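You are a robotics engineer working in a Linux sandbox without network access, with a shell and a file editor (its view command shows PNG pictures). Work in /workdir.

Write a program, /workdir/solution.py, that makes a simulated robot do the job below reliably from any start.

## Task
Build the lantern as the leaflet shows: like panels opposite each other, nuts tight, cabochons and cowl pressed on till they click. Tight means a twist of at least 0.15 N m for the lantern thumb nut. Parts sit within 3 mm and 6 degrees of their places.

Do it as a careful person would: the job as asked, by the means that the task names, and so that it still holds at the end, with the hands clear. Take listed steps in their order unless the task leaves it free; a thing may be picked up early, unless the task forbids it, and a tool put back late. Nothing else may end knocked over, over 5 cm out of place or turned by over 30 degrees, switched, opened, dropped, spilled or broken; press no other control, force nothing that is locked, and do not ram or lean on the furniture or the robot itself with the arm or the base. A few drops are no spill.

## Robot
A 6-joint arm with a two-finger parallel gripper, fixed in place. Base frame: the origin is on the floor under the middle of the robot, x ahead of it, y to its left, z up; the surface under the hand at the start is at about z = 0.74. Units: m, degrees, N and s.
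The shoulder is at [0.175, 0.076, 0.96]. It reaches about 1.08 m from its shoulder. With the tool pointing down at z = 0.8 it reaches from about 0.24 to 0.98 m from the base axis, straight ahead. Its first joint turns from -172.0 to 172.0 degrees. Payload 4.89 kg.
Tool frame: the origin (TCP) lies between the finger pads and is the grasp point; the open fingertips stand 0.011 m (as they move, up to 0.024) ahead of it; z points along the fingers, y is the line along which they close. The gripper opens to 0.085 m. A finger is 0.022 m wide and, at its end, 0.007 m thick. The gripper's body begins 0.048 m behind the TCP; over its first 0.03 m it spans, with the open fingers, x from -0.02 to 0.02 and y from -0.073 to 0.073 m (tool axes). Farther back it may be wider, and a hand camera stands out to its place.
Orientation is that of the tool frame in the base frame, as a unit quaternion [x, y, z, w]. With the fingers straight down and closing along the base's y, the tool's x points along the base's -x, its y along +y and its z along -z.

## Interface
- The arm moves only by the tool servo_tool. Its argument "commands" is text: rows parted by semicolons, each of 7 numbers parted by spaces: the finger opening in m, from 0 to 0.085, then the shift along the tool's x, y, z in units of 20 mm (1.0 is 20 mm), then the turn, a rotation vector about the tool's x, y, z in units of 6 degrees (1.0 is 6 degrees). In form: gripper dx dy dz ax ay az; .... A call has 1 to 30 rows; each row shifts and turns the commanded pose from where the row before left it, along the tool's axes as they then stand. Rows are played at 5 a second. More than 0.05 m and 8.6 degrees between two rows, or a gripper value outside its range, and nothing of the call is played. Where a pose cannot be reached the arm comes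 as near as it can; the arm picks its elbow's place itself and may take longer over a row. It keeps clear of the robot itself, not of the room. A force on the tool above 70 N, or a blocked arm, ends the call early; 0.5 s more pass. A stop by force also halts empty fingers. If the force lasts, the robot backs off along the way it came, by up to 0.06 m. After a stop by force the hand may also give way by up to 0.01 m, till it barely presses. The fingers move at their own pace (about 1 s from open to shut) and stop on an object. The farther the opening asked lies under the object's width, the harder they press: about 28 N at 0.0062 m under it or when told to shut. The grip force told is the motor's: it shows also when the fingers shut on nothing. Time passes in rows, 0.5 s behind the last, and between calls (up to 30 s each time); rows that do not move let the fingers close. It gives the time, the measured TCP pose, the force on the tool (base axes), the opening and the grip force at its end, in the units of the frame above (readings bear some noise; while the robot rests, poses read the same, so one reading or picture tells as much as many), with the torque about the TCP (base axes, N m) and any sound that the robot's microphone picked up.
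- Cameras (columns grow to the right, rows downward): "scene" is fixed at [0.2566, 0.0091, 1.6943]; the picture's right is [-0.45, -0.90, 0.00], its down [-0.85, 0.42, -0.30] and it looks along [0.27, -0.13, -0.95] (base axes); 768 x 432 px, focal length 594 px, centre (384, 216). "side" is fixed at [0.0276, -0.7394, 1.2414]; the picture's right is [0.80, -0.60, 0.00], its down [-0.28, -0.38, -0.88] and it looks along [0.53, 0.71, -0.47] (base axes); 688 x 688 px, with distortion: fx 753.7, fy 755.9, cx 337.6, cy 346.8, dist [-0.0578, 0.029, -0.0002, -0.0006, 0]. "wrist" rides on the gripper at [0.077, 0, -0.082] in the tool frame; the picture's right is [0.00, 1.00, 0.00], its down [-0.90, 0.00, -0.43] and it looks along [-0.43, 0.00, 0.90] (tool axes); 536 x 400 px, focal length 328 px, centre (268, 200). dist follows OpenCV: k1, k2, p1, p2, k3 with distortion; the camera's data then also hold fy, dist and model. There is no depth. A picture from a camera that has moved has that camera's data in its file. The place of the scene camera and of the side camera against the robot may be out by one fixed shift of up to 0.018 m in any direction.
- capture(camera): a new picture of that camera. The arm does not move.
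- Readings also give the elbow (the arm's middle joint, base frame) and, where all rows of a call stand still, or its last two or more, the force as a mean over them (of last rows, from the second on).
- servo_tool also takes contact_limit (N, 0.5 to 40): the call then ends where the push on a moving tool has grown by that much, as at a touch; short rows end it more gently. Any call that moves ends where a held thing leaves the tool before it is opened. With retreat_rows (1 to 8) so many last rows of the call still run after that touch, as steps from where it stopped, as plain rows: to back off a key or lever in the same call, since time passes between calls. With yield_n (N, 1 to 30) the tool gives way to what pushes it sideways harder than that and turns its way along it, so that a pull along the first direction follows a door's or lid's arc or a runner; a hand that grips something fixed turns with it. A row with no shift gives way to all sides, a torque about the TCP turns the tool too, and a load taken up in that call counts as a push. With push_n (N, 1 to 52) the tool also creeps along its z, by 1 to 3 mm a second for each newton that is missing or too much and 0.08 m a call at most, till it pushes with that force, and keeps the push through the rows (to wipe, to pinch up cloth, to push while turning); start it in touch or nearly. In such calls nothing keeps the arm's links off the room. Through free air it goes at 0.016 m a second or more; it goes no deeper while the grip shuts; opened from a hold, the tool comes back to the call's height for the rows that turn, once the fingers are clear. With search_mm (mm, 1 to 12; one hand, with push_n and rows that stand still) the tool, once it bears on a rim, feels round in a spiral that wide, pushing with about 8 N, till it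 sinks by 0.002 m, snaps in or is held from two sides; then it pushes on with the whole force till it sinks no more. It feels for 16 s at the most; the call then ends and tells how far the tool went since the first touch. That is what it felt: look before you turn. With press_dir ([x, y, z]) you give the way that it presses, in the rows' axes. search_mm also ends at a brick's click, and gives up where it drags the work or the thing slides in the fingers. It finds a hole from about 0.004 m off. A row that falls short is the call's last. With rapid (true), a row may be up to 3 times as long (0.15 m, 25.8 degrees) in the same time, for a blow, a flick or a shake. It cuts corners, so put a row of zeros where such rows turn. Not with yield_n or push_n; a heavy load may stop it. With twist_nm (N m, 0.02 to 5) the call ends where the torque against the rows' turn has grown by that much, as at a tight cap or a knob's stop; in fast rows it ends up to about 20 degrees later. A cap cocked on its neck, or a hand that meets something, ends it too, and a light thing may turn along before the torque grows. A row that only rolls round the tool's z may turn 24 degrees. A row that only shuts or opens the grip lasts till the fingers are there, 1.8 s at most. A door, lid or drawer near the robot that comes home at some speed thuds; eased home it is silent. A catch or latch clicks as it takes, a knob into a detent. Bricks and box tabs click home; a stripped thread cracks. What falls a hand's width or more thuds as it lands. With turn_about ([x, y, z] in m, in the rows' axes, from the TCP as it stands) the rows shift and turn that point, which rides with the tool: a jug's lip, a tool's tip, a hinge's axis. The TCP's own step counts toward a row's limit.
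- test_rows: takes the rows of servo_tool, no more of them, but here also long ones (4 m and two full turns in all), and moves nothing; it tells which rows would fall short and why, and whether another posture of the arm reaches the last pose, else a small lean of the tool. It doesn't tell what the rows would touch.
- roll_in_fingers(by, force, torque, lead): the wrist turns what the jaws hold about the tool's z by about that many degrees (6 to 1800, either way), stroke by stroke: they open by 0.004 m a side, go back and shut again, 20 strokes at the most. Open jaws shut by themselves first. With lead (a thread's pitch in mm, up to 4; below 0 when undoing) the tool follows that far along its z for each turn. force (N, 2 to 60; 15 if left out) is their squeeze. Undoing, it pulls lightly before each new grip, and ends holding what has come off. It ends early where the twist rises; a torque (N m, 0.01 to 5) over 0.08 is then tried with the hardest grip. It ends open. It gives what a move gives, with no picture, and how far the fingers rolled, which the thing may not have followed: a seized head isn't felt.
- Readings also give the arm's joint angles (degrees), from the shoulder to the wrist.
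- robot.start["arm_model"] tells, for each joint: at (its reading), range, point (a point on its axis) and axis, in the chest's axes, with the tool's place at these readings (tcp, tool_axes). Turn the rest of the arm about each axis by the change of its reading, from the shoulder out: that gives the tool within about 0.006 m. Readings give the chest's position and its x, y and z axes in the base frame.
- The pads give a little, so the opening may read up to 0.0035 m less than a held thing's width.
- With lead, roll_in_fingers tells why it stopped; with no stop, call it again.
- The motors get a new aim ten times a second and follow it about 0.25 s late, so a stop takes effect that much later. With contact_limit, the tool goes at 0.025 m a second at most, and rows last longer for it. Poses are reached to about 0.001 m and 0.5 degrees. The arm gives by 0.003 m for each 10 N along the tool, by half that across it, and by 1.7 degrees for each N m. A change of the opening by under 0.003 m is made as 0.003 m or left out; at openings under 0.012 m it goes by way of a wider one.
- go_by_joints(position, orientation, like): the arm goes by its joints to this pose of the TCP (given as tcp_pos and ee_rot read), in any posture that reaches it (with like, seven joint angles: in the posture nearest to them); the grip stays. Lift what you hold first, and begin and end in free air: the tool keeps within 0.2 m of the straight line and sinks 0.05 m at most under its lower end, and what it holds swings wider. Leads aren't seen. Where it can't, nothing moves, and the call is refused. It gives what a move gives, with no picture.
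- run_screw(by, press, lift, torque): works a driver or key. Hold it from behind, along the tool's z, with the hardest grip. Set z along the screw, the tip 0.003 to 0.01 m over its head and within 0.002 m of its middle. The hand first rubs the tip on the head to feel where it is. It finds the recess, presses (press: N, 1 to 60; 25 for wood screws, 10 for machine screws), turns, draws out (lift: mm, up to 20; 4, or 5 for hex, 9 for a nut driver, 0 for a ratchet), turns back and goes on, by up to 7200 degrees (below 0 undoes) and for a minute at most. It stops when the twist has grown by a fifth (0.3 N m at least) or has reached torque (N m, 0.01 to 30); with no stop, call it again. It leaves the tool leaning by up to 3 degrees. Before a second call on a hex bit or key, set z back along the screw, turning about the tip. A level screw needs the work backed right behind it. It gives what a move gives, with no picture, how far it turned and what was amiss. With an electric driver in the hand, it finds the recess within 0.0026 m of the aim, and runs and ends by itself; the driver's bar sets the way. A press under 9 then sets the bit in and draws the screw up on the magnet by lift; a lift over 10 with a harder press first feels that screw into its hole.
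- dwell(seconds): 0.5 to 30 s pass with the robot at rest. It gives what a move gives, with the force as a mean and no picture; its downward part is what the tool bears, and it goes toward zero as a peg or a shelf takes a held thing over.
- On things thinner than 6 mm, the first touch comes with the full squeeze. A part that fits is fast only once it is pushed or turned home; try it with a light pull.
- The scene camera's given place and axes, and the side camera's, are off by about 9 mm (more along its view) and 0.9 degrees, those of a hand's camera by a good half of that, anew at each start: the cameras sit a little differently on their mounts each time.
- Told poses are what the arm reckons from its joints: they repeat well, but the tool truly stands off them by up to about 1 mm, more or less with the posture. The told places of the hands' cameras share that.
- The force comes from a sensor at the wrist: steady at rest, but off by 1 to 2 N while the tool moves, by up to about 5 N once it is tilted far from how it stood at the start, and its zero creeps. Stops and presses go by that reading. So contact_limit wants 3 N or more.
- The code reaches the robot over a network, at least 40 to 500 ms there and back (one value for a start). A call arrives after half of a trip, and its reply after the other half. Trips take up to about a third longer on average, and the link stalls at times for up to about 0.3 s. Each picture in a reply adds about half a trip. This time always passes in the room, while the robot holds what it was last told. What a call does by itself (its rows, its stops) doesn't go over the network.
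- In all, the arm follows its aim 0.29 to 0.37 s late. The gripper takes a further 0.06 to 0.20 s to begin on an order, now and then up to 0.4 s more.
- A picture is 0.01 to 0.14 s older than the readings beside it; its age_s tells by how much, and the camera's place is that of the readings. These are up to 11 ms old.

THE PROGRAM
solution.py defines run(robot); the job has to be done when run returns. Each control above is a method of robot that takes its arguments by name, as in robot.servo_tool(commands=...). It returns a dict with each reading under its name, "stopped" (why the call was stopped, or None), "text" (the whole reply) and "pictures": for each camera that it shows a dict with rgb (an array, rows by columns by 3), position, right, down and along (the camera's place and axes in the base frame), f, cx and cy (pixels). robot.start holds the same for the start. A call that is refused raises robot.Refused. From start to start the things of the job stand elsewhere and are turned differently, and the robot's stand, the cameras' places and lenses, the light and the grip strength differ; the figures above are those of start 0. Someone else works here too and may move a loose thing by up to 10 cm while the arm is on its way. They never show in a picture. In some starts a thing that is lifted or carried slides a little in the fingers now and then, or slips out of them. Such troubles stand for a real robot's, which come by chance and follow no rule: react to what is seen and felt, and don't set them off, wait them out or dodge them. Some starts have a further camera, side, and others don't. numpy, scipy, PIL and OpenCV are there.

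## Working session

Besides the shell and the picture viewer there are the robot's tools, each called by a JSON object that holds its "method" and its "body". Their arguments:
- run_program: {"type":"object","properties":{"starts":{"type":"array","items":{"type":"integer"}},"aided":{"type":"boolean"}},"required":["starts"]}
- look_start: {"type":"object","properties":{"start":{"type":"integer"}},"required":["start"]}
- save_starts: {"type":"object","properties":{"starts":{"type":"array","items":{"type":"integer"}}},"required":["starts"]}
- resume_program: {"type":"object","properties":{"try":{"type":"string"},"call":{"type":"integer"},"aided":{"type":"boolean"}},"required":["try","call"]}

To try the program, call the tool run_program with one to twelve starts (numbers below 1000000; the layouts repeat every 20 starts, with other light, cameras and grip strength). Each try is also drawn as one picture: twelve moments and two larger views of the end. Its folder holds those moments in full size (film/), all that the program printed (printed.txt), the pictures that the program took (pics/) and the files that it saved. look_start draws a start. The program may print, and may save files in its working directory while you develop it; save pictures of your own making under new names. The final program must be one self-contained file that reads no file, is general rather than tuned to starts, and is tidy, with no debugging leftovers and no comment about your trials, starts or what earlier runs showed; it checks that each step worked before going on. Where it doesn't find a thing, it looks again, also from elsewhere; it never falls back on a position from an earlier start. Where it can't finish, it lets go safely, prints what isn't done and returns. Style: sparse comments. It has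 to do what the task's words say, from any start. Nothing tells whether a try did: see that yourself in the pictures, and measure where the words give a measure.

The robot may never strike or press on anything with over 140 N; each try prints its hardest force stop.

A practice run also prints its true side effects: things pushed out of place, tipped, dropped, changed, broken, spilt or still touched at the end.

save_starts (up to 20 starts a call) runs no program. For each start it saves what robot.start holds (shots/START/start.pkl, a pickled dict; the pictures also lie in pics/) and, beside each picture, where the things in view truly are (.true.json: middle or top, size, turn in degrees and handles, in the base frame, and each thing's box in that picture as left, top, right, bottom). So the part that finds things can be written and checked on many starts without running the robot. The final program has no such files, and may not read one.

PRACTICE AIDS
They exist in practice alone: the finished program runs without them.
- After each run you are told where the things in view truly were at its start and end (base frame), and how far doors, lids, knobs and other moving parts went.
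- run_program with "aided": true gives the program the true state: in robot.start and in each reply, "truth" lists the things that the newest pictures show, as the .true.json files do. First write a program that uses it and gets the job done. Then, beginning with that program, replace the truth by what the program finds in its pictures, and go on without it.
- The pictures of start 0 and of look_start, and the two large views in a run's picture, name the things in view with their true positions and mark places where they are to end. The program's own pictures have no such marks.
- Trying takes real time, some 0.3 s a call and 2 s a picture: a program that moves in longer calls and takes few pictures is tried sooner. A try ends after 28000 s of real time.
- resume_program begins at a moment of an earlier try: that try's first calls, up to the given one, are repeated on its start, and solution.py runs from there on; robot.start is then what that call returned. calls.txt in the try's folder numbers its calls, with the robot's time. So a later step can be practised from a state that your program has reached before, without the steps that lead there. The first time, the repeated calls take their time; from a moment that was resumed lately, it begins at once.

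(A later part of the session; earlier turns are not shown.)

{"method": "run_program", "body": {"starts": [62,78,70,71,72,73,74,75,76,80,81,82]}}

```text
start 62: the program ran to its end; ended at 1673 s after 542 calls; force stops 0; side effects: none; picture: runs/056_start62/film.png
truly, at the start (base frame, m): lantern base middle [0.548, -0.101, 0.796], turned 177.0 degrees; grooved post middle [0.606, 0.196, 0.788], turned -90.0 degrees; grooved post middle [0.606, 0.142, 0.788], turned -90.0 degrees; grooved post middle [0.606, 0.088, 0.788], turned -90.0 degrees; grooved post middle [0.606, 0.034, 0.788], turned -90.0 degrees; brass lantern panel middle [0.456, 0.172, 0.785], turned -90.0 degrees; brass lantern panel middle [0.526, 0.058, 0.785], turned -90.0 degrees; copper lantern panel middle [0.456, 0.058, 0.785], turned -90.0 degrees; copper lantern panel middle [0.526, 0.172, 0.785], turned -90.0 degrees; candle cup middle [0.542, -0.438, 0.754], turned -90.0 degrees; tea light middle [0.612, -0.464, 0.762], turned -25.0 degrees; lantern roof middle [0.588, -0.312, 0.765], turned -90.0 degrees; lantern thumb nut middle [0.473, -0.206, 0.747], turned 40.0 degrees; resin cabochon middle [0.412, -0.315, 0.762], turned -90.0 degrees; lantern thumb nut middle [0.478, -0.318, 0.761], turned -90.0 degrees; resin cabochon middle [0.412, -0.362, 0.762], turned -90.0 degrees
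truly, at the end (base frame, m): lantern base middle [0.547, -0.101, 0.796], turned 177.0 degrees; grooved post middle [0.595, -0.059, 0.794], turned -93.0 degrees; grooved post middle [0.59, -0.148, 0.794], turned -93.0 degrees; grooved post middle [0.5, -0.144, 0.794], turned -93.0 degrees; grooved post middle [0.505, -0.054, 0.794], turned -93.0 degrees; brass lantern panel middle [0.545, -0.146, 0.795], turned -3.0 degrees; brass lantern panel middle [0.551, -0.056, 0.795], turned -3.0 degrees; copper lantern panel middle [0.503, -0.099, 0.795], turned -93.0 degrees; copper lantern panel middle [0.593, -0.104, 0.795], turned -93.0 degrees; candle cup middle [0.548, -0.1, 0.776], turned -93.0 degrees; tea light middle [0.549, -0.101, 0.786], turned -28.0 degrees; lantern roof middle [0.548, -0.101, 0.849], turned -93.0 degrees; lantern thumb nut middle [0.595, -0.058, 0.847], turned -15.0 degrees; resin cabochon middle [0.55, -0.057, 0.848], turned -3.0 degrees; lantern thumb nut middle [0.59, -0.148, 0.847], turned -125.0 degrees; resin cabochon middle [0.504, -0.099, 0.848], turned -92.0 degrees
The lantern is built.

start 78: the program ran to its end; ended at 1905 s after 702 calls; force stops 0; side effects: none; picture: runs/056_start78/film.png
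truly, at the start (base frame, m): lantern base middle [0.531, -0.166, 0.796], turned 53.0 degrees; grooved post middle [0.593, 0.144, 0.788], turned -88.0 degrees; grooved post middle [0.595, 0.09, 0.788], turned -88.0 degrees; grooved post middle [0.596, 0.036, 0.788], turned -88.0 degrees; grooved post middle [0.597, -0.018, 0.788], turned -88.0 degrees; brass lantern panel middle [0.444, 0.116, 0.785], turned -88.0 degrees; brass lantern panel middle [0.517, 0.004, 0.785], turned -88.0 degrees; copper lantern panel middle [0.447, 0.002, 0.785], turned -88.0 degrees; copper lantern panel middle [0.514, 0.118, 0.785], turned -88.0 degrees; candle cup middle [0.536, -0.48, 0.754], turned -93.0 degrees; tea light middle [0.614, -0.484, 0.762], turned -93.0 degrees; lantern roof middle [0.588, -0.356, 0.765], turned -93.0 degrees; lantern thumb nut middle [0.481, -0.303, 0.761], turned -93.0 degrees; resin cabochon middle [0.42, -0.359, 0.762], turned -4.0 degrees; lantern thumb nut middle [0.478, -0.356, 0.761], turned -93.0 degrees; resin cabochon middle [0.445, -0.398, 0.762], turned 51.0 degrees
truly, at the end (base frame, m): lantern base middle [0.53, -0.166, 0.796], turned 52.0 degrees; grooved post middle [0.594, -0.158, 0.794], turned -128.0 degrees; grooved post middle [0.539, -0.229, 0.794], turned -128.0 degrees; grooved post middle [0.467, -0.174, 0.794], turned -129.0 degrees; grooved post middle [0.522, -0.103, 0.794], turned -127.0 degrees; brass lantern panel middle [0.504, -0.202, 0.795], turned -37.0 degrees; brass lantern panel middle [0.559, -0.131, 0.795], turned -37.0 degrees; copper lantern panel middle [0.566, -0.194, 0.795], turned 52.0 degrees; copper lantern panel middle [0.495, -0.139, 0.795], turned -127.0 degrees; candle cup middle [0.531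, -0.166, 0.776], turned -104.0 degrees; tea light middle [0.53, -0.167, 0.786], turned -100.0 degrees; lantern roof middle [0.53, -0.166, 0.849], turned -37.0 degrees; lantern thumb nut middle [0.522, -0.103, 0.847], turned 49.0 degrees; resin cabochon middle [0.557, -0.131, 0.848], turned 90.0 degrees; lantern thumb nut middle [0.539, -0.229, 0.847], turned -137.0 degrees; resin cabochon middle [0.495, -0.14, 0.848], turned 59.0 degrees
Setback: the panel did not go in
Setback: the panel did not go in
The lantern is built.

start 70: the program ran to its end; ended at 1691 s after 641 calls; force stops 0; side effects: none; picture: runs/056_start70/film.png
truly, at the start (base frame, m): lantern base middle [0.588, -0.176, 0.796], turned -142.0 degrees; grooved post middle [0.604, 0.146, 0.788], turned -95.0 degrees; grooved post middle [0.599, 0.092, 0.788], turned -95.0 degrees; grooved post middle [0.594, 0.039, 0.788], turned -95.0 degrees; grooved post middle [0.589, -0.015, 0.788], turned -95.0 degrees; brass lantern panel middle [0.453, 0.136, 0.785], turned -95.0 degrees; brass lantern panel middle [0.512, 0.016, 0.785], turned -95.0 degrees; copper lantern panel middle [0.443, 0.022, 0.785], turned -95.0 degrees; copper lantern panel middle [0.523, 0.13, 0.785], turned -95.0 degrees; candle cup middle [0.542, -0.488, 0.754], turned -90.0 degrees; tea light middle [0.62, -0.461, 0.762], turned -27.0 degrees; lantern roof middle [0.588, -0.362, 0.765], turned -90.0 degrees; lantern thumb nut middle [0.478, -0.314, 0.761], turned -90.0 degrees; resin cabochon middle [0.444, -0.438, 0.762], turned 103.0 degrees; lantern thumb nut middle [0.488, -0.378, 0.761], turned -72.0 degrees; resin cabochon middle [0.412, -0.412, 0.762], turned -90.0 degrees
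truly, at the end (base frame, m): lantern base middle [0.587, -0.176, 0.796], turned -142.0 degrees; grooved post middle [0.651, -0.184, 0.794], turned -53.0 degrees; grooved post middle [0.579, -0.239, 0.794], turned -52.0 degrees; grooved post middle [0.524, -0.168, 0.794], turned -52.0 degrees; grooved post middle [0.595, -0.112, 0.794], turned -52.0 degrees; brass lantern panel middle [0.622, -0.148, 0.795], turned -52.0 degrees; brass lantern panel middle [0.551, -0.203, 0.795], turned -52.0 degrees; copper lantern panel middle [0.56, -0.14, 0.795], turned -142.0 degrees; copper lantern panel middle [0.615, -0.211, 0.795], turned -142.0 degrees; candle cup middle [0.588, -0.175, 0.776], turned -97.0 degrees; tea light middle [0.588, -0.175, 0.786], turned -41.0 degrees; lantern roof middle [0.588, -0.176, 0.849], turned -142.0 degrees; lantern thumb nut middle [0.595, -0.113, 0.847], turned -137.0 degrees; resin cabochon middle [0.561, -0.141, 0.848], turned 6.0 degrees; lantern thumb nut middle [0.524, -0.168, 0.847], turned -100.0 degrees; resin cabochon middle [0.623, -0.149, 0.848], turned -97.0 degrees
Setback: stopped in row 2: the force on the tool changed by as much as was asked; the commanded pose now lies on the row's line, as far along as the tool got
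Setback: stopped in row 3: the force on the tool changed by as much as was asked; the commanded pose now lies on the row's line, as far along as the tool got
Setback: stopped in row 4: the held thing left the tool; the commanded pose is now the measured one
Setback: stopped in row 5: the held thing left the tool; the commanded pose is now the measured one
The lantern is built.

start 71: the program ran to its end; ended at 1564 s after 590 calls; force stops 0; side effects: none; picture: runs/056_start71/film.png
truly, at the start (base frame, m): lantern base middle [0.538, -0.128, 0.796], turned -109.0 degrees; grooved post middle [0.556, 0.196, 0.788], turned -90.0 degrees; grooved post middle [0.556, 0.142, 0.788], turned -90.0 degrees; grooved post middle [0.556, 0.088, 0.788], turned -90.0 degrees; grooved post middle [0.556, 0.034, 0.788], turned -90.0 degrees; brass lantern panel middle [0.406, 0.172, 0.785], turned -90.0 degrees; brass lantern panel middle [0.476, 0.058, 0.785], turned -90.0 degrees; copper lantern panel middle [0.406, 0.058, 0.785], turned -90.0 degrees; copper lantern panel middle [0.476, 0.172, 0.785], turned -90.0 degrees; candle cup middle [0.495, -0.44, 0.754], turned -94.0 degrees; tea light middle [0.573, -0.445, 0.762], turned -94.0 degrees; lantern roof middle [0.539, -0.296, 0.765], turned -85.0 degrees; lantern thumb nut middle [0.442, -0.262, 0.761], turned -94.0 degrees; resin cabochon middle [0.4, -0.302, 0.762], turned -19.0 degrees; lantern thumb nut middle [0.439, -0.316, 0.761], turned -94.0 degrees; resin cabochon middle [0.37, -0.356, 0.762], turned -94.0 degrees
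truly, at the end (base frame, m): lantern base middle [0.538, -0.128, 0.796], turned -109.0 degrees; grooved post middle [0.596, -0.1, 0.794], turned -109.0 degrees; grooved post middle [0.566, -0.186, 0.794], turned -109.0 degrees; grooved post middle [0.481, -0.156, 0.794], turned -110.0 degrees; grooved post middle [0.511, -0.071, 0.794], turned -109.0 degrees; brass lantern panel middle [0.524, -0.171, 0.795], turned -19.0 degrees; brass lantern panel middle [0.554, -0.086, 0.795], turned -19.0 degrees; copper lantern panel middle [0.496, -0.114, 0.795], turned -109.0 degrees; copper lantern panel middle [0.581, -0.142, 0.795], turned -109.0 degrees; candle cup middle [0.538, -0.128, 0.776], turned -96.0 degrees; tea light middle [0.539, -0.128, 0.786], turned -98.0 degrees; lantern roof middle [0.538, -0.129, 0.849], turned -109.0 degrees; lantern thumb nut middle [0.51, -0.071, 0.847], turned -119.0 degrees; resin cabochon middle [0.497, -0.114, 0.848], turned -23.0 degrees; lantern thumb nut middle [0.566, -0.186, 0.847], turned -118.0 degrees; resin cabochon middle [0.524, -0.17, 0.848], turned -8.0 degrees
Setback: stopped in row 5: the held thing left the tool; the commanded pose is now the measured one
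Setback: the cowl is not where it was
Setback: stopped in row 7: the held thing left the tool; the commanded pose is now the measured one
The lantern is built.

start 72: the program ran to its end; ended at 1494 s after 538 calls; force stops 0; side effects: none; picture: runs/056_start72/film.png
truly, at the start (base frame, m): lantern base middle [0.465, -0.107, 0.796], turned -84.0 degrees; grooved post middle [0.528, 0.184, 0.788], turned -96.0 degrees; grooved post middle [0.522, 0.13, 0.788], turned -96.0 degrees; grooved post middle [0.517, 0.076, 0.788], turned -96.0 degrees; grooved post middle [0.511, 0.023, 0.788], turned -96.0 degrees; brass lantern panel middle [0.376, 0.175, 0.785], turned -96.0 degrees; brass lantern panel middle [0.435, 0.054, 0.785], turned -96.0 degrees; copper lantern panel middle [0.365, 0.061, 0.785], turned -96.0 degrees; copper lantern panel middle [0.446, 0.168, 0.785], turned -96.0 degrees; candle cup middle [0.492, -0.438, 0.754], turned -90.0 degrees; tea light middle [0.57, -0.438, 0.762], turned -90.0 degrees; lantern roof middle [0.535, -0.287, 0.765], turned 39.0 degrees; lantern thumb nut middle [0.428, -0.264, 0.761], turned -90.0 degrees; resin cabochon middle [0.366, -0.302, 0.762], turned -10.0 degrees; lantern thumb nut middle [0.428, -0.318, 0.761], turned -90.0 degrees; resin cabochon middle [0.362, -0.362, 0.762], turned -90.0 degrees
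truly, at the end (base frame, m): lantern base middle [0.465, -0.106, 0.796], turned -84.0 degrees; grooved post middle [0.514, -0.147, 0.794], turned -84.0 degrees; grooved post middle [0.424, -0.155, 0.794], turned -84.0 degrees; grooved post middle [0.416, -0.066, 0.794], turned -84.0 degrees; grooved post middle [0.505, -0.057, 0.794], turned -84.0 degrees; brass lantern panel middle [0.42, -0.11, 0.795], turned -84.0 degrees; brass lantern panel middle [0.51, -0.101, 0.795], turned -84.0 degrees; copper lantern panel middle [0.461, -0.06, 0.795], turned -174.0 degrees; copper lantern panel middle [0.47, -0.151, 0.795], turned -174.0 degrees; candle cup middle [0.465, -0.107, 0.776], turned -85.0 degrees; tea light middle [0.465, -0.107, 0.786], turned -85.0 degrees; lantern roof middle [0.465, -0.107, 0.849], turned 5.0 degrees; lantern thumb nut middle [0.505, -0.057, 0.847], turned -119.0 degrees; resin cabochon middle [0.509, -0.103, 0.848], turned -5.0 degrees; lantern thumb nut middle [0.415, -0.066, 0.847], turned 49.0 degrees; resin cabochon middle [0.461, -0.063, 0.848], turned -174.0 degrees
The lantern is built.

start 73: the program ran to its end; ended at 1516 s after 476 calls; force stops 0; side effects: none; picture: runs/056_start73/film.png
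truly, at the start (base frame, m): lantern base middle [0.627, -0.268, 0.796], turned -39.0 degrees; grooved post middle [0.651, 0.045, 0.788], turned -95.0 degrees; grooved post middle [0.646, -0.009, 0.788], turned -95.0 degrees; grooved post middle [0.642, -0.063, 0.788], turned -95.0 degrees; grooved post middle [0.637, -0.117, 0.788], turned -95.0 degrees; brass lantern panel middle [0.5, 0.035, 0.785], turned -95.0 degrees; brass lantern panel middle [0.559, -0.085, 0.785], turned -95.0 degrees; copper lantern panel middle [0.49, -0.079, 0.785], turned -95.0 degrees; copper lantern panel middle [0.57, 0.028, 0.785], turned -95.0 degrees; candle cup middle [0.592, -0.594, 0.754], turned -89.0 degrees; tea light middle [0.67, -0.593, 0.762], turned -89.0 degrees; lantern roof middle [0.636, -0.468, 0.765], turned -89.0 degrees; lantern thumb nut middle [0.543, -0.417, 0.761], turned 173.0 degrees; resin cabochon middle [0.46, -0.474, 0.762], turned -89.0 degrees; lantern thumb nut middle [0.514, -0.464, 0.761], turned 54.0 degrees; resin cabochon middle [0.482, -0.507, 0.762], turned -32.0 degrees
truly, at the end (base frame, m): lantern base middle [0.627, -0.268, 0.796], turned -39.0 degrees; grooved post middle [0.69, -0.262, 0.794], turned -128.0 degrees; grooved post middle [0.633, -0.332, 0.794], turned -129.0 degrees; grooved post middle [0.563, -0.275, 0.794], turned -130.0 degrees; grooved post middle [0.62, -0.205, 0.794], turned -129.0 degrees; brass lantern panel middle [0.599, -0.304, 0.795], turned -39.0 degrees; brass lantern panel middle [0.654, -0.234, 0.795], turned -39.0 degrees; copper lantern panel middle [0.592, -0.24, 0.795], turned -129.0 degrees; copper lantern panel middle [0.662, -0.298, 0.795], turned -129.0 degrees; candle cup middle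 [0.627, -0.269, 0.776], turned -83.0 degrees; tea light middle [0.627, -0.269, 0.786], turned -83.0 degrees; lantern roof middle [0.628, -0.269, 0.849], turned -39.0 degrees; lantern thumb nut middle [0.62, -0.205, 0.847], turned 150.0 degrees; resin cabochon middle [0.655, -0.234, 0.848], turned 7.0 degrees; lantern thumb nut middle [0.633, -0.332, 0.847], turned 45.0 degrees; resin cabochon middle [0.593, -0.241, 0.848], turned -27.0 degrees
The lantern is built.

start 74: the program ran to its end; ended at 1443 s after 515 calls; force stops 0; side effects: none; picture: runs/056_start74/film.png
truly, at the start (base frame, m): lantern base middle [0.693, -0.204, 0.796], turned 175.0 degrees; grooved post middle [0.717, 0.141, 0.788], turned -91.0 degrees; grooved post middle [0.716, 0.087, 0.788], turned -91.0 degrees; grooved post middle [0.715, 0.033, 0.788], turned -91.0 degrees; grooved post middle [0.714, -0.021, 0.788], turned -91.0 degrees; brass lantern panel middle [0.566, 0.119, 0.785], turned -91.0 degrees; brass lantern panel middle [0.635, 0.004, 0.785], turned -91.0 degrees; copper lantern panel middle [0.565, 0.005, 0.785], turned -91.0 degrees; copper lantern panel middle [0.636, 0.118, 0.785], turned -91.0 degrees; candle cup middle [0.642, -0.487, 0.754], turned -89.0 degrees; tea light middle [0.72, -0.486, 0.762], turned -89.0 degrees; lantern roof middle [0.686, -0.36, 0.765], turned -89.0 degrees; lantern thumb nut middle [0.575, -0.314, 0.761], turned -89.0 degrees; resin cabochon middle [0.51, -0.366, 0.762], turned -89.0 degrees; lantern thumb nut middle [0.593, -0.365, 0.761], turned 81.0 degrees; resin cabochon middle [0.533, -0.406, 0.762], turned -56.0 degrees
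truly, at the end (base frame, m): lantern base middle [0.693, -0.204, 0.796], turned 175.0 degrees; grooved post middle [0.741, -0.162, 0.794], turned -97.0 degrees; grooved post middle [0.734, -0.252, 0.794], turned -94.0 degrees; grooved post middle [0.645, -0.244, 0.794], turned -95.0 degrees; grooved post middle [0.652, -0.155, 0.794], turned -94.0 degrees; brass lantern panel middle [0.69, -0.248, 0.795], turned -5.0 degrees; brass lantern panel middle [0.697, -0.158, 0.795], turned -4.0 degrees; copper lantern panel middle [0.649, -0.2, 0.795], turned -94.0 degrees; copper lantern panel middle [0.737, -0.207, 0.795], turned -95.0 degrees; candle cup middle [0.693, -0.204, 0.776], turned -94.0 degrees; tea light middle [0.692, -0.203, 0.786], turned -93.0 degrees; lantern roof middle [0.694, -0.204, 0.849], turned -95.0 degrees; lantern thumb nut middle [0.652, -0.155, 0.847], turned -106.0 degrees; resin cabochon middle [0.697, -0.16, 0.848], turned -3.0 degrees; lantern thumb nut middle [0.734, -0.252, 0.847], turned 56.0 degrees; resin cabochon middle [0.65, -0.2, 0.848], turned -61.0 degrees
Setback: the cowl is not where it was
The lantern is built.

start 75: the program ran to its end; ended at 1754 s after 547 calls; force stops 0; side effects: none; picture: runs/056_start75/film.png
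truly, at the start (base frame, m): lantern base middle [0.567, -0.223, 0.796], turned 1.0 degrees; grooved post middle [0.606, 0.096, 0.788], turned -90.0 degrees; grooved post middle [0.606, 0.042, 0.788], turned -90.0 degrees; grooved post middle [0.606, -0.012, 0.788], turned -90.0 degrees; grooved post middle [0.606, -0.066, 0.788], turned -90.0 degrees; brass lantern panel middle [0.456, 0.072, 0.785], turned -90.0 degrees; brass lantern panel middle [0.526, -0.042, 0.785], turned -90.0 degrees; copper lantern panel middle [0.456, -0.042, 0.785], turned -90.0 degrees; copper lantern panel middle [0.526, 0.072, 0.785], turned -90.0 degrees; candle cup middle [0.543, -0.525, 0.754], turned -87.0 degrees; tea light middle [0.624, -0.494, 0.762], turned 145.0 degrees; lantern roof middle [0.583, -0.397, 0.765], turned -87.0 degrees; lantern thumb nut middle [0.486, -0.111, 0.75], turned 74.0 degrees; resin cabochon middle [0.407, -0.409, 0.762], turned -87.0 degrees; lantern thumb nut middle [0.473, -0.408, 0.761], turned -87.0 degrees; resin cabochon middle [0.433, -0.455, 0.762], turned 168.0 degrees
truly, at the end (base frame, m): lantern base middle [0.567, -0.223, 0.796], turned 1.0 degrees; grooved post middle [0.613, -0.268, 0.794], turned -90.0 degrees; grooved post middle [0.523, -0.269, 0.794], turned -89.0 degrees; grooved post middle [0.522, -0.179, 0.794], turned -89.0 degrees; grooved post middle [0.611, -0.178, 0.794], turned -88.0 degrees; brass lantern panel middle [0.523, -0.223, 0.795], turned -89.0 degrees; brass lantern panel middle [0.613, -0.223, 0.795], turned -89.0 degrees; copper lantern panel middle [0.567, -0.179, 0.795], turned -179.0 degrees; copper lantern panel middle [0.568, -0.268, 0.795], turned -179.0 degrees; candle cup middle [0.567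, -0.224, 0.776], turned -86.0 degrees; tea light middle [0.567, -0.223, 0.786], turned 145.0 degrees; lantern roof middle [0.568, -0.223, 0.849], turned -89.0 degrees; lantern thumb nut middle [0.613, -0.268, 0.847], turned 63.0 degrees; resin cabochon middle [0.612, -0.222, 0.848], turned -83.0 degrees; lantern thumb nut middle [0.611, -0.178, 0.847], turned -110.0 degrees; resin cabochon middle [0.567, -0.179, 0.848], turned 80.0 degrees
The lantern is built.

start 76: the program ran to its end; ended at 1532 s after 493 calls; force stops 0; side effects: none; picture: runs/056_start76/film.png
truly, at the start (base frame, m): lantern base middle [0.641, -0.207, 0.796], turned 66.0 degrees; grooved post middle [0.627, 0.095, 0.788], turned -90.0 degrees; grooved post middle [0.628, 0.041, 0.788], turned -90.0 degrees; grooved post middle [0.628, -0.013, 0.788], turned -90.0 degrees; grooved post middle [0.629, -0.067, 0.788], turned -90.0 degrees; brass lantern panel middle [0.478, 0.07, 0.785], turned -90.0 degrees; brass lantern panel middle [0.549, -0.044, 0.785], turned -90.0 degrees; copper lantern panel middle [0.479, -0.044, 0.785], turned -90.0 degrees; copper lantern panel middle [0.548, 0.07, 0.785], turned -90.0 degrees; candle cup middle [0.591, -0.541, 0.754], turned -91.0 degrees; tea light middle [0.669, -0.542, 0.762], turned -91.0 degrees; lantern roof middle [0.638, -0.415, 0.765], turned -91.0 degrees; lantern thumb nut middle [0.529, -0.366, 0.761], turned -91.0 degrees; resin cabochon middle [0.462, -0.416, 0.762], turned -91.0 degrees; lantern thumb nut middle [0.528, -0.42, 0.761], turned -91.0 degrees; resin cabochon middle [0.462, -0.463, 0.762], turned -91.0 degrees
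truly, at the end (base frame, m): lantern base middle [0.641, -0.207, 0.796], turned 66.0 degrees; grooved post middle [0.7, -0.184, 0.794], turned -114.0 degrees; grooved post middle [0.664, -0.266, 0.794], turned -114.0 degrees; grooved post middle [0.581, -0.23, 0.794], turned -114.0 degrees; grooved post middle [0.618, -0.148, 0.794], turned -114.0 degrees; brass lantern panel middle [0.623, -0.248, 0.795], turned -24.0 degrees; brass lantern panel middle [0.66, -0.166, 0.795], turned -24.0 degrees; copper lantern panel middle [0.6, -0.189, 0.795], turned -114.0 degrees; copper lantern panel middle [0.682, -0.225, 0.795], turned -114.0 degrees; candle cup middle [0.641, -0.207, 0.776], turned -85.0 degrees; tea light middle [0.642, -0.207, 0.786], turned -85.0 degrees; lantern roof middle [0.641, -0.207, 0.849], turned -114.0 degrees; lantern thumb nut middle [0.618, -0.147, 0.847], turned -104.0 degrees; resin cabochon middle [0.659, -0.167, 0.848], turned 6.0 degrees; lantern thumb nut middle [0.581, -0.23, 0.847], turned -128.0 degrees; resin cabochon middle [0.601, -0.189, 0.848], turned -85.0 degrees
The lantern is built.

start 80: the program ran to its end; ended at 1533 s after 525 calls; force stops 0; side effects: none; picture: runs/056_start80/film.png
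truly, at the start (base frame, m): lantern base middle [0.491, -0.145, 0.796], turned -90.0 degrees; grooved post middle [0.556, 0.196, 0.788], turned -90.0 degrees; grooved post middle [0.556, 0.142, 0.788], turned -90.0 degrees; grooved post middle [0.556, 0.088, 0.788], turned -90.0 degrees; grooved post middle [0.556, 0.034, 0.788], turned -90.0 degrees; brass lantern panel middle [0.406, 0.172, 0.785], turned -90.0 degrees; brass lantern panel middle [0.476, 0.058, 0.785], turned -90.0 degrees; copper lantern panel middle [0.406, 0.058, 0.785], turned -90.0 degrees; copper lantern panel middle [0.476, 0.172, 0.785], turned -90.0 degrees; candle cup middle [0.492, -0.438, 0.754], turned -90.0 degrees; tea light middle [0.554, -0.412, 0.762], turned 173.0 degrees; lantern roof middle [0.538, -0.312, 0.765], turned -90.0 degrees; lantern thumb nut middle [0.5, -0.03, 0.747], turned 95.0 degrees; resin cabochon middle [0.392, -0.307, 0.762], turned 124.0 degrees; lantern thumb nut middle [0.428, -0.318, 0.761], turned -90.0 degrees; resin cabochon middle [0.362, -0.362, 0.762], turned -90.0 degrees
truly, at the end (base frame, m): lantern base middle [0.491, -0.145, 0.796], turned -90.0 degrees; grooved post middle [0.536, -0.191, 0.794], turned -90.0 degrees; grooved post middle [0.446, -0.19, 0.794], turned -89.0 degrees; grooved post middle [0.446, -0.1, 0.794], turned -90.0 degrees; grooved post middle [0.536, -0.101, 0.794], turned -91.0 degrees; brass lantern panel middle [0.445, -0.146, 0.795], turned -90.0 degrees; brass lantern panel middle [0.536, -0.146, 0.795], turned -90.0 degrees; copper lantern panel middle [0.49, -0.1, 0.795], turned 0.0 degrees; copper lantern panel middle [0.491, -0.191, 0.795], turned 180.0 degrees; candle cup middle [0.491, -0.146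, 0.776], turned -90.0 degrees; tea light middle [0.491, -0.145, 0.786], turned 172.0 degrees; lantern roof middle [0.492, -0.145, 0.849], turned -90.0 degrees; lantern thumb nut middle [0.536, -0.1, 0.847], turned 89.0 degrees; resin cabochon middle [0.536, -0.145, 0.848], turned 124.0 degrees; lantern thumb nut middle [0.446, -0.1, 0.847], turned -126.0 degrees; resin cabochon middle [0.492, -0.101, 0.848], turned -180.0 degrees
Setback: the cowl is not where it was
The lantern is built.

start 81: the program ran to its end; ended at 1582 s after 504 calls; force stops 0; side effects: none; picture: runs/056_start81/film.png
truly, at the start (base frame, m): lantern base middle [0.586, -0.227, 0.796], turned 65.0 degrees; grooved post middle [0.66, 0.095, 0.788], turned -95.0 degrees; grooved post middle [0.655, 0.041, 0.788], turned -95.0 degrees; grooved post middle [0.65, -0.013, 0.788], turned -95.0 degrees; grooved post middle [0.645, -0.067, 0.788], turned -95.0 degrees; brass lantern panel middle [0.508, 0.084, 0.785], turned -95.0 degrees; brass lantern panel middle [0.568, -0.036, 0.785], turned -95.0 degrees; copper lantern panel middle [0.498, -0.03, 0.785], turned -95.0 degrees; copper lantern panel middle [0.578, 0.078, 0.785], turned -95.0 degrees; candle cup middle [0.598, -0.534, 0.754], turned -88.0 degrees; tea light middle [0.676, -0.531, 0.762], turned -88.0 degrees; lantern roof middle [0.639, -0.406, 0.765], turned -88.0 degrees; lantern thumb nut middle [0.528, -0.362, 0.761], turned -88.0 degrees; resin cabochon middle [0.499, -0.457, 0.762], turned -176.0 degrees; lantern thumb nut middle [0.53, -0.416, 0.761], turned -88.0 degrees; resin cabochon middle [0.471, -0.403, 0.762], turned -29.0 degrees
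truly, at the end (base frame, m): lantern base middle [0.586, -0.227, 0.796], turned 65.0 degrees; grooved post middle [0.646, -0.206, 0.794], turned -115.0 degrees; grooved post middle [0.607, -0.287, 0.794], turned -115.0 degrees; grooved post middle [0.526, -0.249, 0.794], turned -115.0 degrees; grooved post middle [0.565, -0.167, 0.794], turned -116.0 degrees; brass lantern panel middle [0.567, -0.268, 0.795], turned -25.0 degrees; brass lantern panel middle [0.605, -0.187, 0.795], turned -25.0 degrees; copper lantern panel middle [0.546, -0.209, 0.795], turned -115.0 degrees; copper lantern panel middle [0.626, -0.247, 0.795], turned -115.0 degrees; candle cup middle [0.586, -0.228, 0.776], turned -83.0 degrees; tea light middle [0.586, -0.228, 0.786], turned -83.0 degrees; lantern roof middle [0.587, -0.228, 0.849], turned -115.0 degrees; lantern thumb nut middle [0.565, -0.167, 0.847], turned -97.0 degrees; resin cabochon middle [0.547, -0.209, 0.848], turned -171.0 degrees; lantern thumb nut middle [0.608, -0.287, 0.847], turned -146.0 degrees; resin cabochon middle [0.606, -0.188, 0.848], turned 67.0 degrees
Setback: the thumb nut is not where it was
The lantern is built.

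start 82: the program ran to its end; ended at 1874 s after 650 calls; force stops 0; side effects: none; picture: runs/056_start82/film.png
truly, at the start (base frame, m): lantern base middle [0.548, -0.101, 0.796], turned 177.0 degrees; grooved post middle [0.606, 0.196, 0.788], turned -90.0 degrees; grooved post middle [0.606, 0.142, 0.788], turned -90.0 degrees; grooved post middle [0.606, 0.088, 0.788], turned -90.0 degrees; grooved post middle [0.606, 0.034, 0.788], turned -90.0 degrees; brass lantern panel middle [0.456, 0.172, 0.785], turned -90.0 degrees; brass lantern panel middle [0.526, 0.058, 0.785], turned -90.0 degrees; copper lantern panel middle [0.456, 0.058, 0.785], turned -90.0 degrees; copper lantern panel middle [0.526, 0.172, 0.785], turned -90.0 degrees; candle cup middle [0.542, -0.438, 0.754], turned -90.0 degrees; tea light middle [0.612, -0.464, 0.762], turned -25.0 degrees; lantern roof middle [0.588, -0.312, 0.765], turned -90.0 degrees; lantern thumb nut middle [0.473, -0.206, 0.747], turned 40.0 degrees; resin cabochon middle [0.412, -0.315, 0.762], turned -90.0 degrees; lantern thumb nut middle [0.478, -0.318, 0.761], turned -90.0 degrees; resin cabochon middle [0.412, -0.362, 0.762], turned -90.0 degrees
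truly, at the end (base frame, m): lantern base middle [0.548, -0.102, 0.796], turned 178.0 degrees; grooved post middle [0.595, -0.058, 0.794], turned -92.0 degrees; grooved post middle [0.592, -0.148, 0.794], turned -92.0 degrees; grooved post middle [0.502, -0.145, 0.794], turned -92.0 degrees; grooved post middle [0.506, -0.055, 0.794], turned -92.0 degrees; brass lantern panel middle [0.547, -0.146, 0.795], turned -2.0 degrees; brass lantern panel middle [0.551, -0.056, 0.795], turned -2.0 degrees; copper lantern panel middle [0.504, -0.1, 0.795], turned -92.0 degrees; copper lantern panel middle [0.594, -0.104, 0.795], turned -92.0 degrees; candle cup middle [0.549, -0.102, 0.776], turned -93.0 degrees; tea light middle [0.549, -0.102, 0.786], turned -27.0 degrees; lantern roof middle [0.549, -0.101, 0.849], turned -92.0 degrees; lantern thumb nut middle [0.502, -0.145, 0.847], turned 15.0 degrees; resin cabochon middle [0.551, -0.058, 0.848], turned -2.0 degrees; lantern thumb nut middle [0.595, -0.058, 0.847], turned 61.0 degrees; resin cabochon middle [0.505, -0.1, 0.848], turned -93.0 degrees
Setback: stopped in row 4: the held thing left the tool; the commanded pose is now the measured one
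Setback: stopped in row 6: the held thing left the tool; the commanded pose is now the measured one
Setback: stopped in row 5: the held thing left the tool; the commanded pose is now the measured one
Setback: stopped in row 7: the held thing left the tool; the commanded pose is now the measured one
The lantern is built.
```

```bash
cd /workdir/w; python chk.py 056; cat chk.py; grep -c OFFSET ../runs/056_*/log.txt; grep -h -A8 OFFSET ../runs/056_*/log.txt | grep -v '^look' | grep 'OFFSET\|lowered\|pushed\|--' | cut -c1-110
```

```text
056_start62 snaps 5 tight 4 thud 0 crack 0 search:nut setdown:nut setdown:nut search:nut
056_start70 snaps 5 tight 4 thud 1 crack 0 slid:post SB:post SB:post setdown:post drop:post drop:panel slide:panel scoop:panel search:nut search:nut
056_start71 snaps 5 tight 4 thud 1 crack 0 drop:cabochon moved:cowl drop:cowl
056_start72 snaps 5 tight 4 thud 0 crack 0 search:cup
056_start73 snaps 5 tight 4 thud 0 crack 0 search:nut
056_start74 snaps 5 tight 4 thud 0 crack 0 moved:cowl
056_start75 snaps 5 tight 4 thud 0 crack 0 search:nut search:nut setdown:nut setdown:nut search:cabochon
056_start76 snaps 5 tight 4 thud 0 crack 0 search:cup search:nut search:nut
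056_start78 snaps 5 tight 4 thud 0 crack 0 slid:post search:panel push8:panel push8:panel SB:panel search:panel push8:panel push8:panel SB:panel setdown:panel slide:panel slide:panel scoop:panel search:cowl
056_start80 snaps 5 tight 4 thud 0 crack 0 search:cup search:nut search:cabochon search:cabochon moved:cowl
056_start81 snaps 5 tight 4 thud 0 crack 0 slid:post moved:nut search:nut search:cabochon
056_start82 snaps 5 tight 4 thud 3 crack 0 drop:panel scoop:panel drop:nut search:nut setdown:nut drop:nut setdown:nut setdown:nut drop:nut tippush:cabochon
import sys,glob,re
for d in sorted(glob.glob('/workdir/runs/'+sys.argv[1]+'_*'),key=lambda d:int(d.split('start')[1])):
    L=open(d+'/log.txt').read().splitlines()
    c=lambda p:sum(bool(re.search(p,l)) for l in L)
    k=None; ev=[]
    for l in L:
        if l.startswith('=='): k=l.split()[1]
        for p,t in (('SETBACK stopped.*left','drop'),('SETBACK.*not where','moved'),('SETBACK(?!.*(left|not where))','SB'),('SLID','slid'),('MISSED','missed'),('search_mm','search'),('  slide ','slide'),('  scoop ','scoop'),('set down','setdown'),('pushed 8 {}','push8'),('pushed (15|21|30)','tippush'),('Traceback','EXC')):
            if re.search(p,l): ev.append(f'{t}:{k}')
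    print(d.split('/')[-1],'snaps',c('heard.*snap'),'tight',c('rolled.*twist'),'thud',c('heard.*thud'),'crack',c('heard.*crack'),' '.join(ev))
../runs/056_start62/log.txt:0
../runs/056_start70/log.txt:1
../runs/056_start71/log.txt:0
../runs/056_start72/log.txt:0
../runs/056_start73/log.txt:0
../runs/056_start74/log.txt:1
../runs/056_start75/log.txt:0
../runs/056_start76/log.txt:0
../runs/056_start78/log.txt:0
../runs/056_start80/log.txt:0
../runs/056_start81/log.txt:0
../runs/056_start82/log.txt:1
  OFFSET [0.63 0.44 0.  ]
  lowered 6.1 [-0.25 -0.68] [ 0.  -0.6 -0.8] stopped in row 12: the force on the tool changed b
--
  OFFSET [0.51 0.47 0.  ]
  lowered 6.1 [-0.43  0.15] [-0.3 -0.1  0.4] stopped in row 12: the force on the tool changed b
--
  OFFSET [ 0.71 -0.08  0.  ]
  pushed 8 {'search_mm': 3} [ 1.65 -0.04 -6.2 ] [2.2 0.1 1.2]  stopped in row 8: it sank and bears again, or i
  lowered 5.5 [0. 0.] [0.4 0.5 1.2] stopped in row 3: the force on the tool changed by
```

View /workdir/runs/056_start82/film.png

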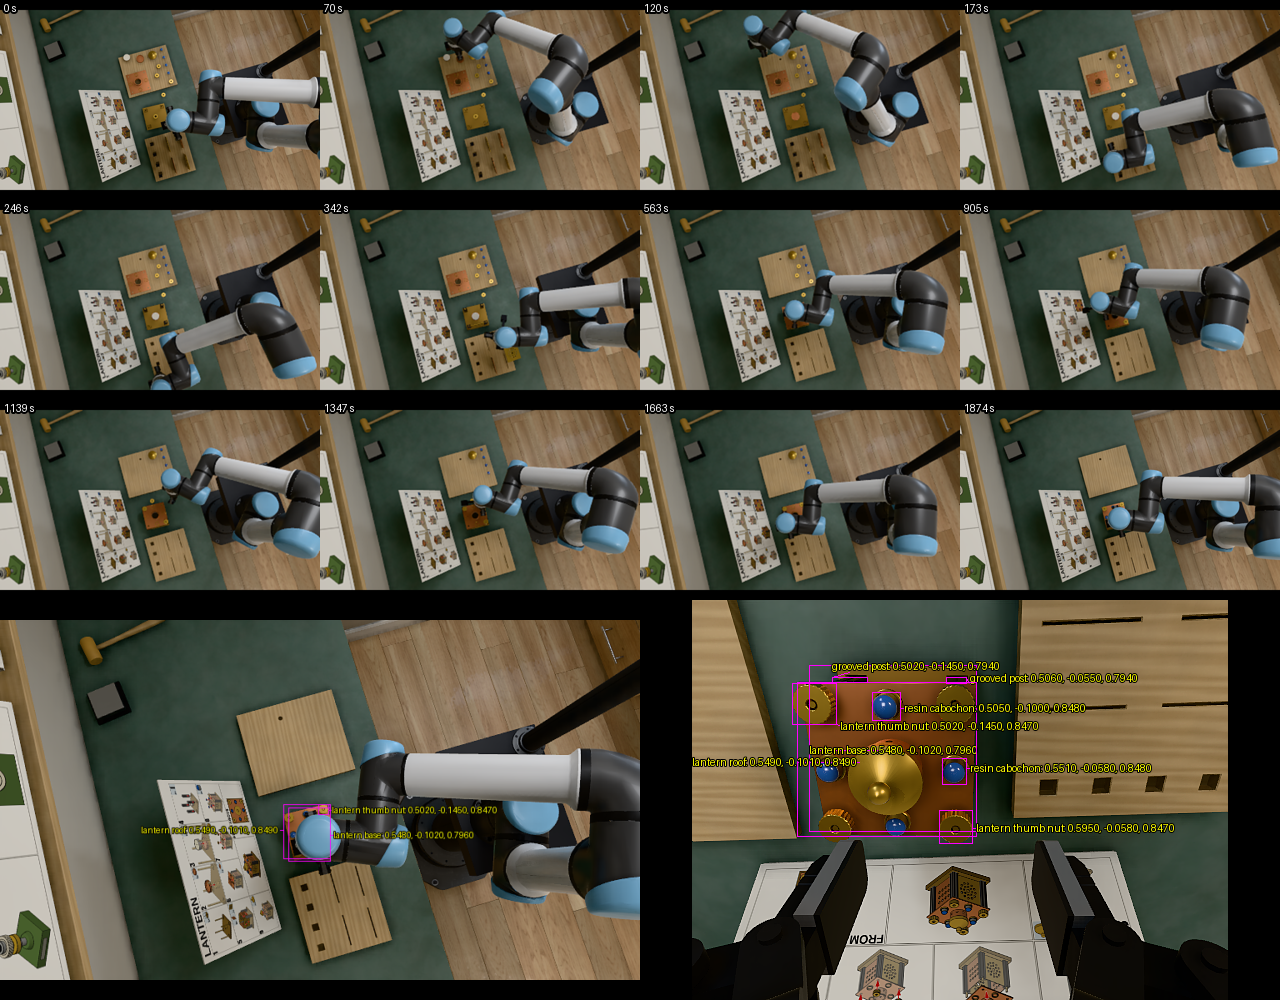

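```bash
cd /workdir/runs; grep -h 'pulled up' 056_*/log.txt | awk '{print $3}' | sort -n | tr '\n' ' '; echo; grep -v '^look\|twist\|way up' 056_start78/log.txt | sed -n '/== post/,/== roof/p' | cut -c1-150 | head -150
```

```text
0.26 0.28 0.28 0.28 0.28 0.28 0.29 0.29 0.29 0.29 0.3 0.3 0.31 0.31 0.31 0.31 0.31 0.31 0.31 0.32 0.32 0.32 0.32 0.32 0.32 0.32 0.33 0.33 0.33 0.33 0.33 0.33 0.33 0.34 0.34 0.34 0.35 0.35 0.35 0.35 0.35 0.36 0.36 0.37 0.37 0.37 0.39 0.39 
== post 137.6
  confirm post [597.59 -19.4  743.47] [ 0.   -0.17 -0.07] 0.0 2.0 0.67
  confirm post [597.7  -19.29 743.23] [ 0.11  0.11 -0.24] 0.0 1.4 0.67
  at grasp [-0.1   0.39 -0.08] [1.49 0.12] 28
  held [-0.16  0.   80.36] 15.9 20.3
  hold 0.61 0.0 0.61
  lantern [ 530.61 -166.89  753.8 ] 52.59 [-0.32 -0.12] -0.11 0.72
  over [ -0.07   0.31 109.44] [-37.41   0.  ]
  lowered -0.7 [0.36 0.16] [-0.5  0.5  5.7] 
  lantern [ 530.74 -167.03  753.8 ] 52.52 [ 0.14 -0.14] -0.07 0.71
  in place -0.5 0.62 0.62
== post 172.9
  confirm post [596.21  34.93 743.59] [ 0.28 -0.39 -0.09] 0.0 3.0 0.65
  confirm post [596.42  34.9  743.44] [ 0.2  -0.02 -0.15] 0.0 2.1 0.66
  at grasp [0.38 0.3  0.82] [ 2.41 -0.  ] 28
  held [ 0.39  0.   81.16] 15.9 21.3
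  hold 0.48 11.0 0.66
  SLID [  0.    0.  -11.3]
  lantern [ 530.68 -166.59  753.8 ] 52.74 [-0.06  0.44] 0.22 0.68
  over [  0.19   0.3  109.65] [-37.26   0.  ]
  lowered -1.1 [-0.1  -0.65] [ 0.8 -0.1  4.3] 
  lantern [ 530.55 -166.77  753.8 ] 52.62 [-0.13 -0.18] -0.12 0.69
  in place -1.0 0.6 0.6
== post 207.9
  confirm post [594.87  89.14 743.72] [ 0.72  0.26 -0.08] 0.0 2.4 0.69
  confirm post [594.89  88.85 743.54] [ 0.02 -0.28 -0.18] 0.0 1.8 0.68
  at grasp [-0.09 -0.15 -0.78] [2.06 0.23] 28
  held [-0.15  0.   79.66] 15.9 20.6
  hold 0.59 0.5 0.63
  lantern [ 530.62 -166.53  753.8 ] 52.69 [0.07 0.24] 0.07 0.76
  over [  0.29   0.31 108.44] [-37.31   0.  ]
  lowered 0.8 [ 0.44 -0.05] [0.1 0.2 0.7] stopped in row 4: the force on the tool changed by
  lantern [ 530.55 -166.61  753.8 ] 52.7 [-0.07 -0.09] 0.01 0.77
  in place 0.0 0.51 0.51
== post 243.6
  confirm post [593.27 142.77 743.66] [ 0.93  0.92 -0.08] 0.0 -0.1 0.71
  confirm post [593.48 142.9  743.51] [ 0.21  0.13 -0.14] 0.0 1.0 0.71
  at grasp [ 0.02 -0.3   0.14] [0.92 0.34] 28
  held [-0.08  0.   80.69] 15.9 20.6
  hold 0.62 -0.5 0.63
  lantern [ 531.13 -167.    753.8 ] 52.68 [ 0.58 -0.39] -0.02 0.74
  over [  0.06  -0.25 109.42] [-37.32   0.  ]
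  lowered -0.7 [-0.27  0.58] [-4.1  2.5  5.7] 
  lantern [ 531.02 -167.06  753.8 ] 52.66 [-0.11 -0.06] -0.02 0.74
  in place 0.0 0.62 0.62
== panel 279.9
  confirm panel [518.75   3.2  743.78] [-0.18  0.53 -0.02] 2.3 1.5 0.63
  at grasp [ 0.55  0.1  -0.17] [-88.7   0. ] 20
  held [ 0.05  0.   81.22] 1.1 14.4
  lantern [ 530.96 -166.95  753.8 ] 52.81 [-0.05  0.1 ] 0.15 0.72
  over [  0.3   -0.17 108.38] [-37.19   0.  ]
  lowered -0.1 [0.45 0.22] [-0.5  0.8  4.6] 
  lantern [ 530.81 -167.43  753.8 ] 52.78 [-0.16 -0.48] -0.03 0.71
  in place 0.0 0.3 0.3
== panel 317.7
  confirm panel [445.99 115.43 743.84] [0.24 0.85 0.25] 2.4 1.5 0.64
  at grasp [-0.08 -0.13  0.27] [-88.3   0. ] 20
  held [ 0.05  0.   81.56] 1.1 14.5
  lantern [ 530.93 -166.83  753.8 ] 52.81 [0.12 0.59] 0.03 0.71
  over [  0.13   0.41 108.24] [-37.19   0.  ]
  lowered 0.3 [ 0.57 -0.19] [0.5 0.3 0.9] stopped in row 7: the force on the tool changed by
  lantern [ 530.82 -166.61  753.8 ] 52.94 [-0.11  0.23] 0.13 0.68
  in place 0.0 0.41 0.41
== panel 355.3
  confirm panel [448.67   1.27 743.64] [ 0.51  0.73 -0.02] 2.3 1.6 0.64
  at grasp [-0.07  0.23  0.47] [-88.54  -0.08] 20
  held [-0.19  0.   81.76] 1.1 14.5
  lantern [ 531.04 -167.01  753.8 ] 52.72 [ 0.22 -0.41] -0.22 0.67
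  over [ -0.05   0.3  108.55] [-127.28    0.  ]
  lowered 83.3 [ 0.78 -0.15] [0.2 0.3 1.3] stopped in row 15: the force on the tool changed b
  pushed 8 {'search_mm': 3} [ 3.18  2.45 -5.8 ] [ 1.   1.1 -0.1]  stopped in row 8: it sank and bears again, or is held from t
  lowered 76.1 [0.3 0.3] [ 0.7  0.2 -0.7] stopped in row 3: the force on the tool changed by
  pushed 8 {} [ 0.6  0.3 -2. ] [2.5 3.4 7.2]  
  lowered 73.2 [-0.2 -0.5] [ 0.6 -0.1 -0.8] stopped in row 3: the force on the tool changed by
  pushed 8 {} [ 0.3  0.2 -4.6] [2.4 3.4 6.6]  
  lowered 68.1 [ 0.5 -0.2] [ 0.5 -0.2 -0.8] stopped in row 2: the force on the tool changed by
SETBACK the panel did not go in 399.4 [ 499.  -137.3  903.7] 1.5
  lantern [ 530.85 -167.25  753.8 ] 52.72 [-0.19 -0.24] -0.0 0.68
  over [ -0.36   0.44 108.05] [-127.28    0.  ]
  lowered 81.9 [0.42 0.02] [-0.2  0.3 -0.4] stopped in row 16: the force on the tool changed b
  pushed 8 {'search_mm': 3} [ 4.22  5.42 -9.7 ] [0.5 0.9 0.3]  stopped in row 8: it sank and bears again, or is held from t
  lowered 70.6 [ 0.5 -0.2] [1.8 0.1 0.3] stopped in row 3: the force on the tool changed by
  pushed 8 {} [ 0.4 -1.2 -8.5] [ 2.1 -0.9  0.6]  
  lowered 59.1 [ 0.4 -0.1] [ 2.1 -1.4 -1.7] stopped in row 3: the force on the tool changed by
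  pushed 8 {} [ 0.9  0.8 -3.1] [3.3 2.9 7.9]  
  lowered 55.6 [0.2 0. ] [ 3.1 -0.7  1.3] stopped in row 3: the force on the tool changed by
SETBACK the panel did not go in 426.5 [ 500.6 -134.8  891.1] 1.1
  set down [597.11 101.65 762.84] [ 1.42 -0.  ] [ 0.28 -0.76  4.48] 1.1
  found panel [662.92 122.68 748.15] 75 0.8 True
  confirm panel [516.01 116.87 743.61] [0.27 0.69 0.  ] 2.6 1.5 0.69
  at grasp [ 0.21 -0.07 -0.4 ] [-88.54   0.08] 21
  held [ 0.15  0.   80.99] 1.1 14.7
  lantern [ 530.62 -166.98  753.8 ] 52.72 [-0.22  0.27] 0.01 0.66
  over [  0.38   0.15 107.81] [-127.28    0.  ]
  lowered -0.3 [ 0.09 -0.23] [-0.6  0.4  1.3] stopped in row 6: the force on the tool changed by
  lantern [ 530.72 -167.02  753.8 ] 52.75 [ 0.1  -0.04] 0.03 0.65
  in place 3.0 0.63 0.63
== panel 527.2
  close look [629.2  144.64 758.68] 75.63 [-0.16 -0.96  0.25] 0.8
  plan tray 757.8 False 10 [629.2  144.64 149.23] [563.59 163.    91.42] [120.  40.   0.   0.   0.   0.   0.   0.   0.   0.]
  slide 6 6 16 (array([611.26739395, 141.00898881, 782.2448404 ]), array([15.,  0.]))
  pushed 6 {} [-37.5   27.48  -0.31] [ 1.3 -1.2  7. ]  
  close look [591.29 161.34 759.3 ] 89.72 [0.02 1.   0.  ] 0.84
  plan tray 757.8 True 8 [591.29 161.34 -65.87] [531.6  162.21 -88.58] [0. 0. 0. 0. 0. 0. 0. 0. 0.]
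  slide 9 9 44 (array([591.28593318, 161.34453527, 779.88097135]), array([15.,  0.]))
  pushed 6 {} [-58.97   0.89  -0.71] [ 1.5 -0.6  5.4]  
  close look [533.51 161.63 759.02] 89.93 [ 0.01 -1.    0.  ] 0.84
  scoop [532.7  184.57 791.9 ] 27 0.82 84 62.93
  scooped None 3.0 [-0.6 -1.5  3.1] [-0.2  -0.17  0.4 ]
  held [-0.    0.   72.38] 3.0 15.6
  stood [-0.2   0.56  9.94] [-0.7  0.9  0.8] 1.1
  at grasp [-0.7  -0.04 -0.36] [ 0.8  -0.11] 13.0
  held [-0.68  0.   80.93] 1.1 14.5
  lantern [ 531.02 -166.79  753.8 ] 52.74 [0.3  0.23] -0.01 0.69
  over [ -0.63  -0.52 107.37] [52.74  0.  ]
  lowered 1.4 [ 0.39 -0.06] [-0.5  0.8  1.3] stopped in row 6: the force on the tool changed by
  lantern [ 530.88 -167.03  753.8 ] 52.59 [-0.14 -0.24] -0.16 0.64
  in place 0.0 0.66 0.66
== roof 736.3
```

```bash
cd /workdir/runs; grep -v '^look\|twist\|way up' 056_start70/log.txt | sed -n '/== post/,/== panel/p' | cut -c1-150 | head -120
```

```text
== post 136.0
  confirm post [589.51 -15.18 743.95] [ 0.69 -0.18 -0.08] 0.0 -4.0 0.72
  confirm post [589.61 -15.13 743.8 ] [ 0.09  0.05 -0.16] 0.0 -4.7 0.69
  at grasp [0.19 0.33 0.06] [-4.7   0.13] 28
  held [ 0.14  0.   80.6 ] 16.0 34.6
  hold 0.6 -1.0 0.61
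  lantern [ 587.54 -175.77  754.28] 38.44 [0.2  0.21] 0.0 0.74
  over [ -0.02  -0.24 109.92] [38.44  0.  ]
  lowered -0.7 [ 0.59 -0.42] [-0.4  0.4  4.1] 
  lantern [ 587.46 -176.01  754.28] 38.45 [-0.08 -0.25] 0.01 0.74
  in place 1.5 0.57 0.55
== post 171.2
  confirm post [594.24  38.65 744.16] [-0.17  0.41 -0.05] 0.0 -3.5 0.64
  confirm post [594.46  38.55 744.12] [ 0.22 -0.1  -0.04] 0.0 -5.0 0.67
  at grasp [0.24 0.45 0.23] [-4.93  0.11] 28
  held [ 0.17  0.   80.78] 16.0 34.9
  hold 0.42 3.0 0.57
  SLID [ 0.01  0.   -2.83]
  lantern [ 587.36 -175.8   754.28] 38.49 [-0.1   0.21] 0.04 0.7
SETBACK stopped in row 2: the force on the tool changed by as much as was asked; the commanded pose now lies on the row's line, as far along as the to
  hold 0.56 0.5 0.58
  lantern [ 587.58 -175.74  754.28] 38.57 [0.22 0.06] 0.08 0.69
SETBACK stopped in row 3: the force on the tool changed by as much as was asked; the commanded pose now lies on the row's line, as far along as the to
  set down [ 400.56 -203.5   757.89] [-0.  0.] [ 0.22 -0.   17.61] 16.0
  found post [ 401.46 -202.33  740.09] 0 0.78 True
  confirm post [ 401.55 -202.42  739.95] [ 0.09 -0.09 -0.13] 0.0 0.0 0.7
  confirm post [ 401.65 -202.38  739.66] [ 0.1   0.04 -0.29] 0.0 0.0 0.7
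  at grasp [ 0.15 -0.22  0.09] [-0. -0.] 28
  held [ 0.15  0.   80.54] 16.0 35.1
  hold 0.55 -1.5 0.6
  lantern [ 587.75 -175.83  754.28] 38.39 [ 0.17 -0.1 ] -0.18 0.7
  over [ -0.56  -0.28 108.98] [38.39  0.  ]
  lowered -0.7 [ 0.12 -0.04] [-0.3  0.8  4.3] 
  lantern [ 587.81 -176.09  754.28] 38.24 [ 0.06 -0.26] -0.15 0.73
  in place -0.5 0.66 0.65
== post 262.7
  confirm post [598.92  92.63 744.28] [ 0.06  0.33 -0.04] 0.0 -2.3 0.67
  confirm post [599.4   92.6  744.15] [ 0.47 -0.03 -0.12] 0.0 -4.7 0.69
  at grasp [0.  0.6 0.5] [-4.59 -0.11] 28
  held [-0.11  0.   80.95] 16.0 34.8
  hold 0.55 -1.0 0.58
  lantern [ 587.69 -175.67  754.28] 38.1 [-0.12  0.42] -0.14 0.68
  over [ -0.16   0.71 108.97] [38.1  0. ]
  lowered -0.0 [ 0.42 -0.94] [ 0.  -0.3  1. ] stopped in row 4: the force on the tool changed by
  lantern [ 587.8  -175.78  754.28] 38.31 [ 0.1  -0.11] 0.21 0.73
  in place -0.5 0.63 0.62
== post 300.7
  confirm post [604.36 146.14 744.11] [ 0.51  0.28 -0.09] 0.0 -6.1 0.68
  confirm post [604.42 146.15 743.92] [ 0.06  0.01 -0.19] 0.0 -5.4 0.67
  at grasp [-0.22 -0.25  0.73] [-5.62  0.35] 28
  held [-0.29  0.   81.28] 16.0 35.1
  heard thud
SETBACK stopped in row 4: the held thing left the tool; the commanded pose is now the measured one 317.2 [623.2   7.7 969.1] 0.0
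  found post [610.94 100.26 758.15] 0 0.71 True
  confirm post [611.5  100.32 758.03] [ 0.56  0.06 -0.12] 0.0 2.4 0.69
  confirm post [611.45 100.49 757.75] [-0.04  0.17 -0.28] 0.0 2.6 0.67
  at grasp [ 0.35 -0.19 -0.3 ] [ 2.64 -0.13] 28
  held [ 0.37  0.   80.25] 16.0 35.1
  hold 0.6 -1.0 0.61
  lantern [ 587.56 -175.79  754.28] 38.19 [-0.24 -0.01] -0.12 0.75
  over [  0.46   0.21 110.07] [38.19  0.  ]
  lowered -0.5 [ 0.63 -0.09] [-0.4  0.7  3.8] 
  lantern [ 587.73 -175.96  754.28] 38.23 [ 0.17 -0.16] 0.04 0.78
  in place 1.0 0.57 0.56
== panel 366.8
```

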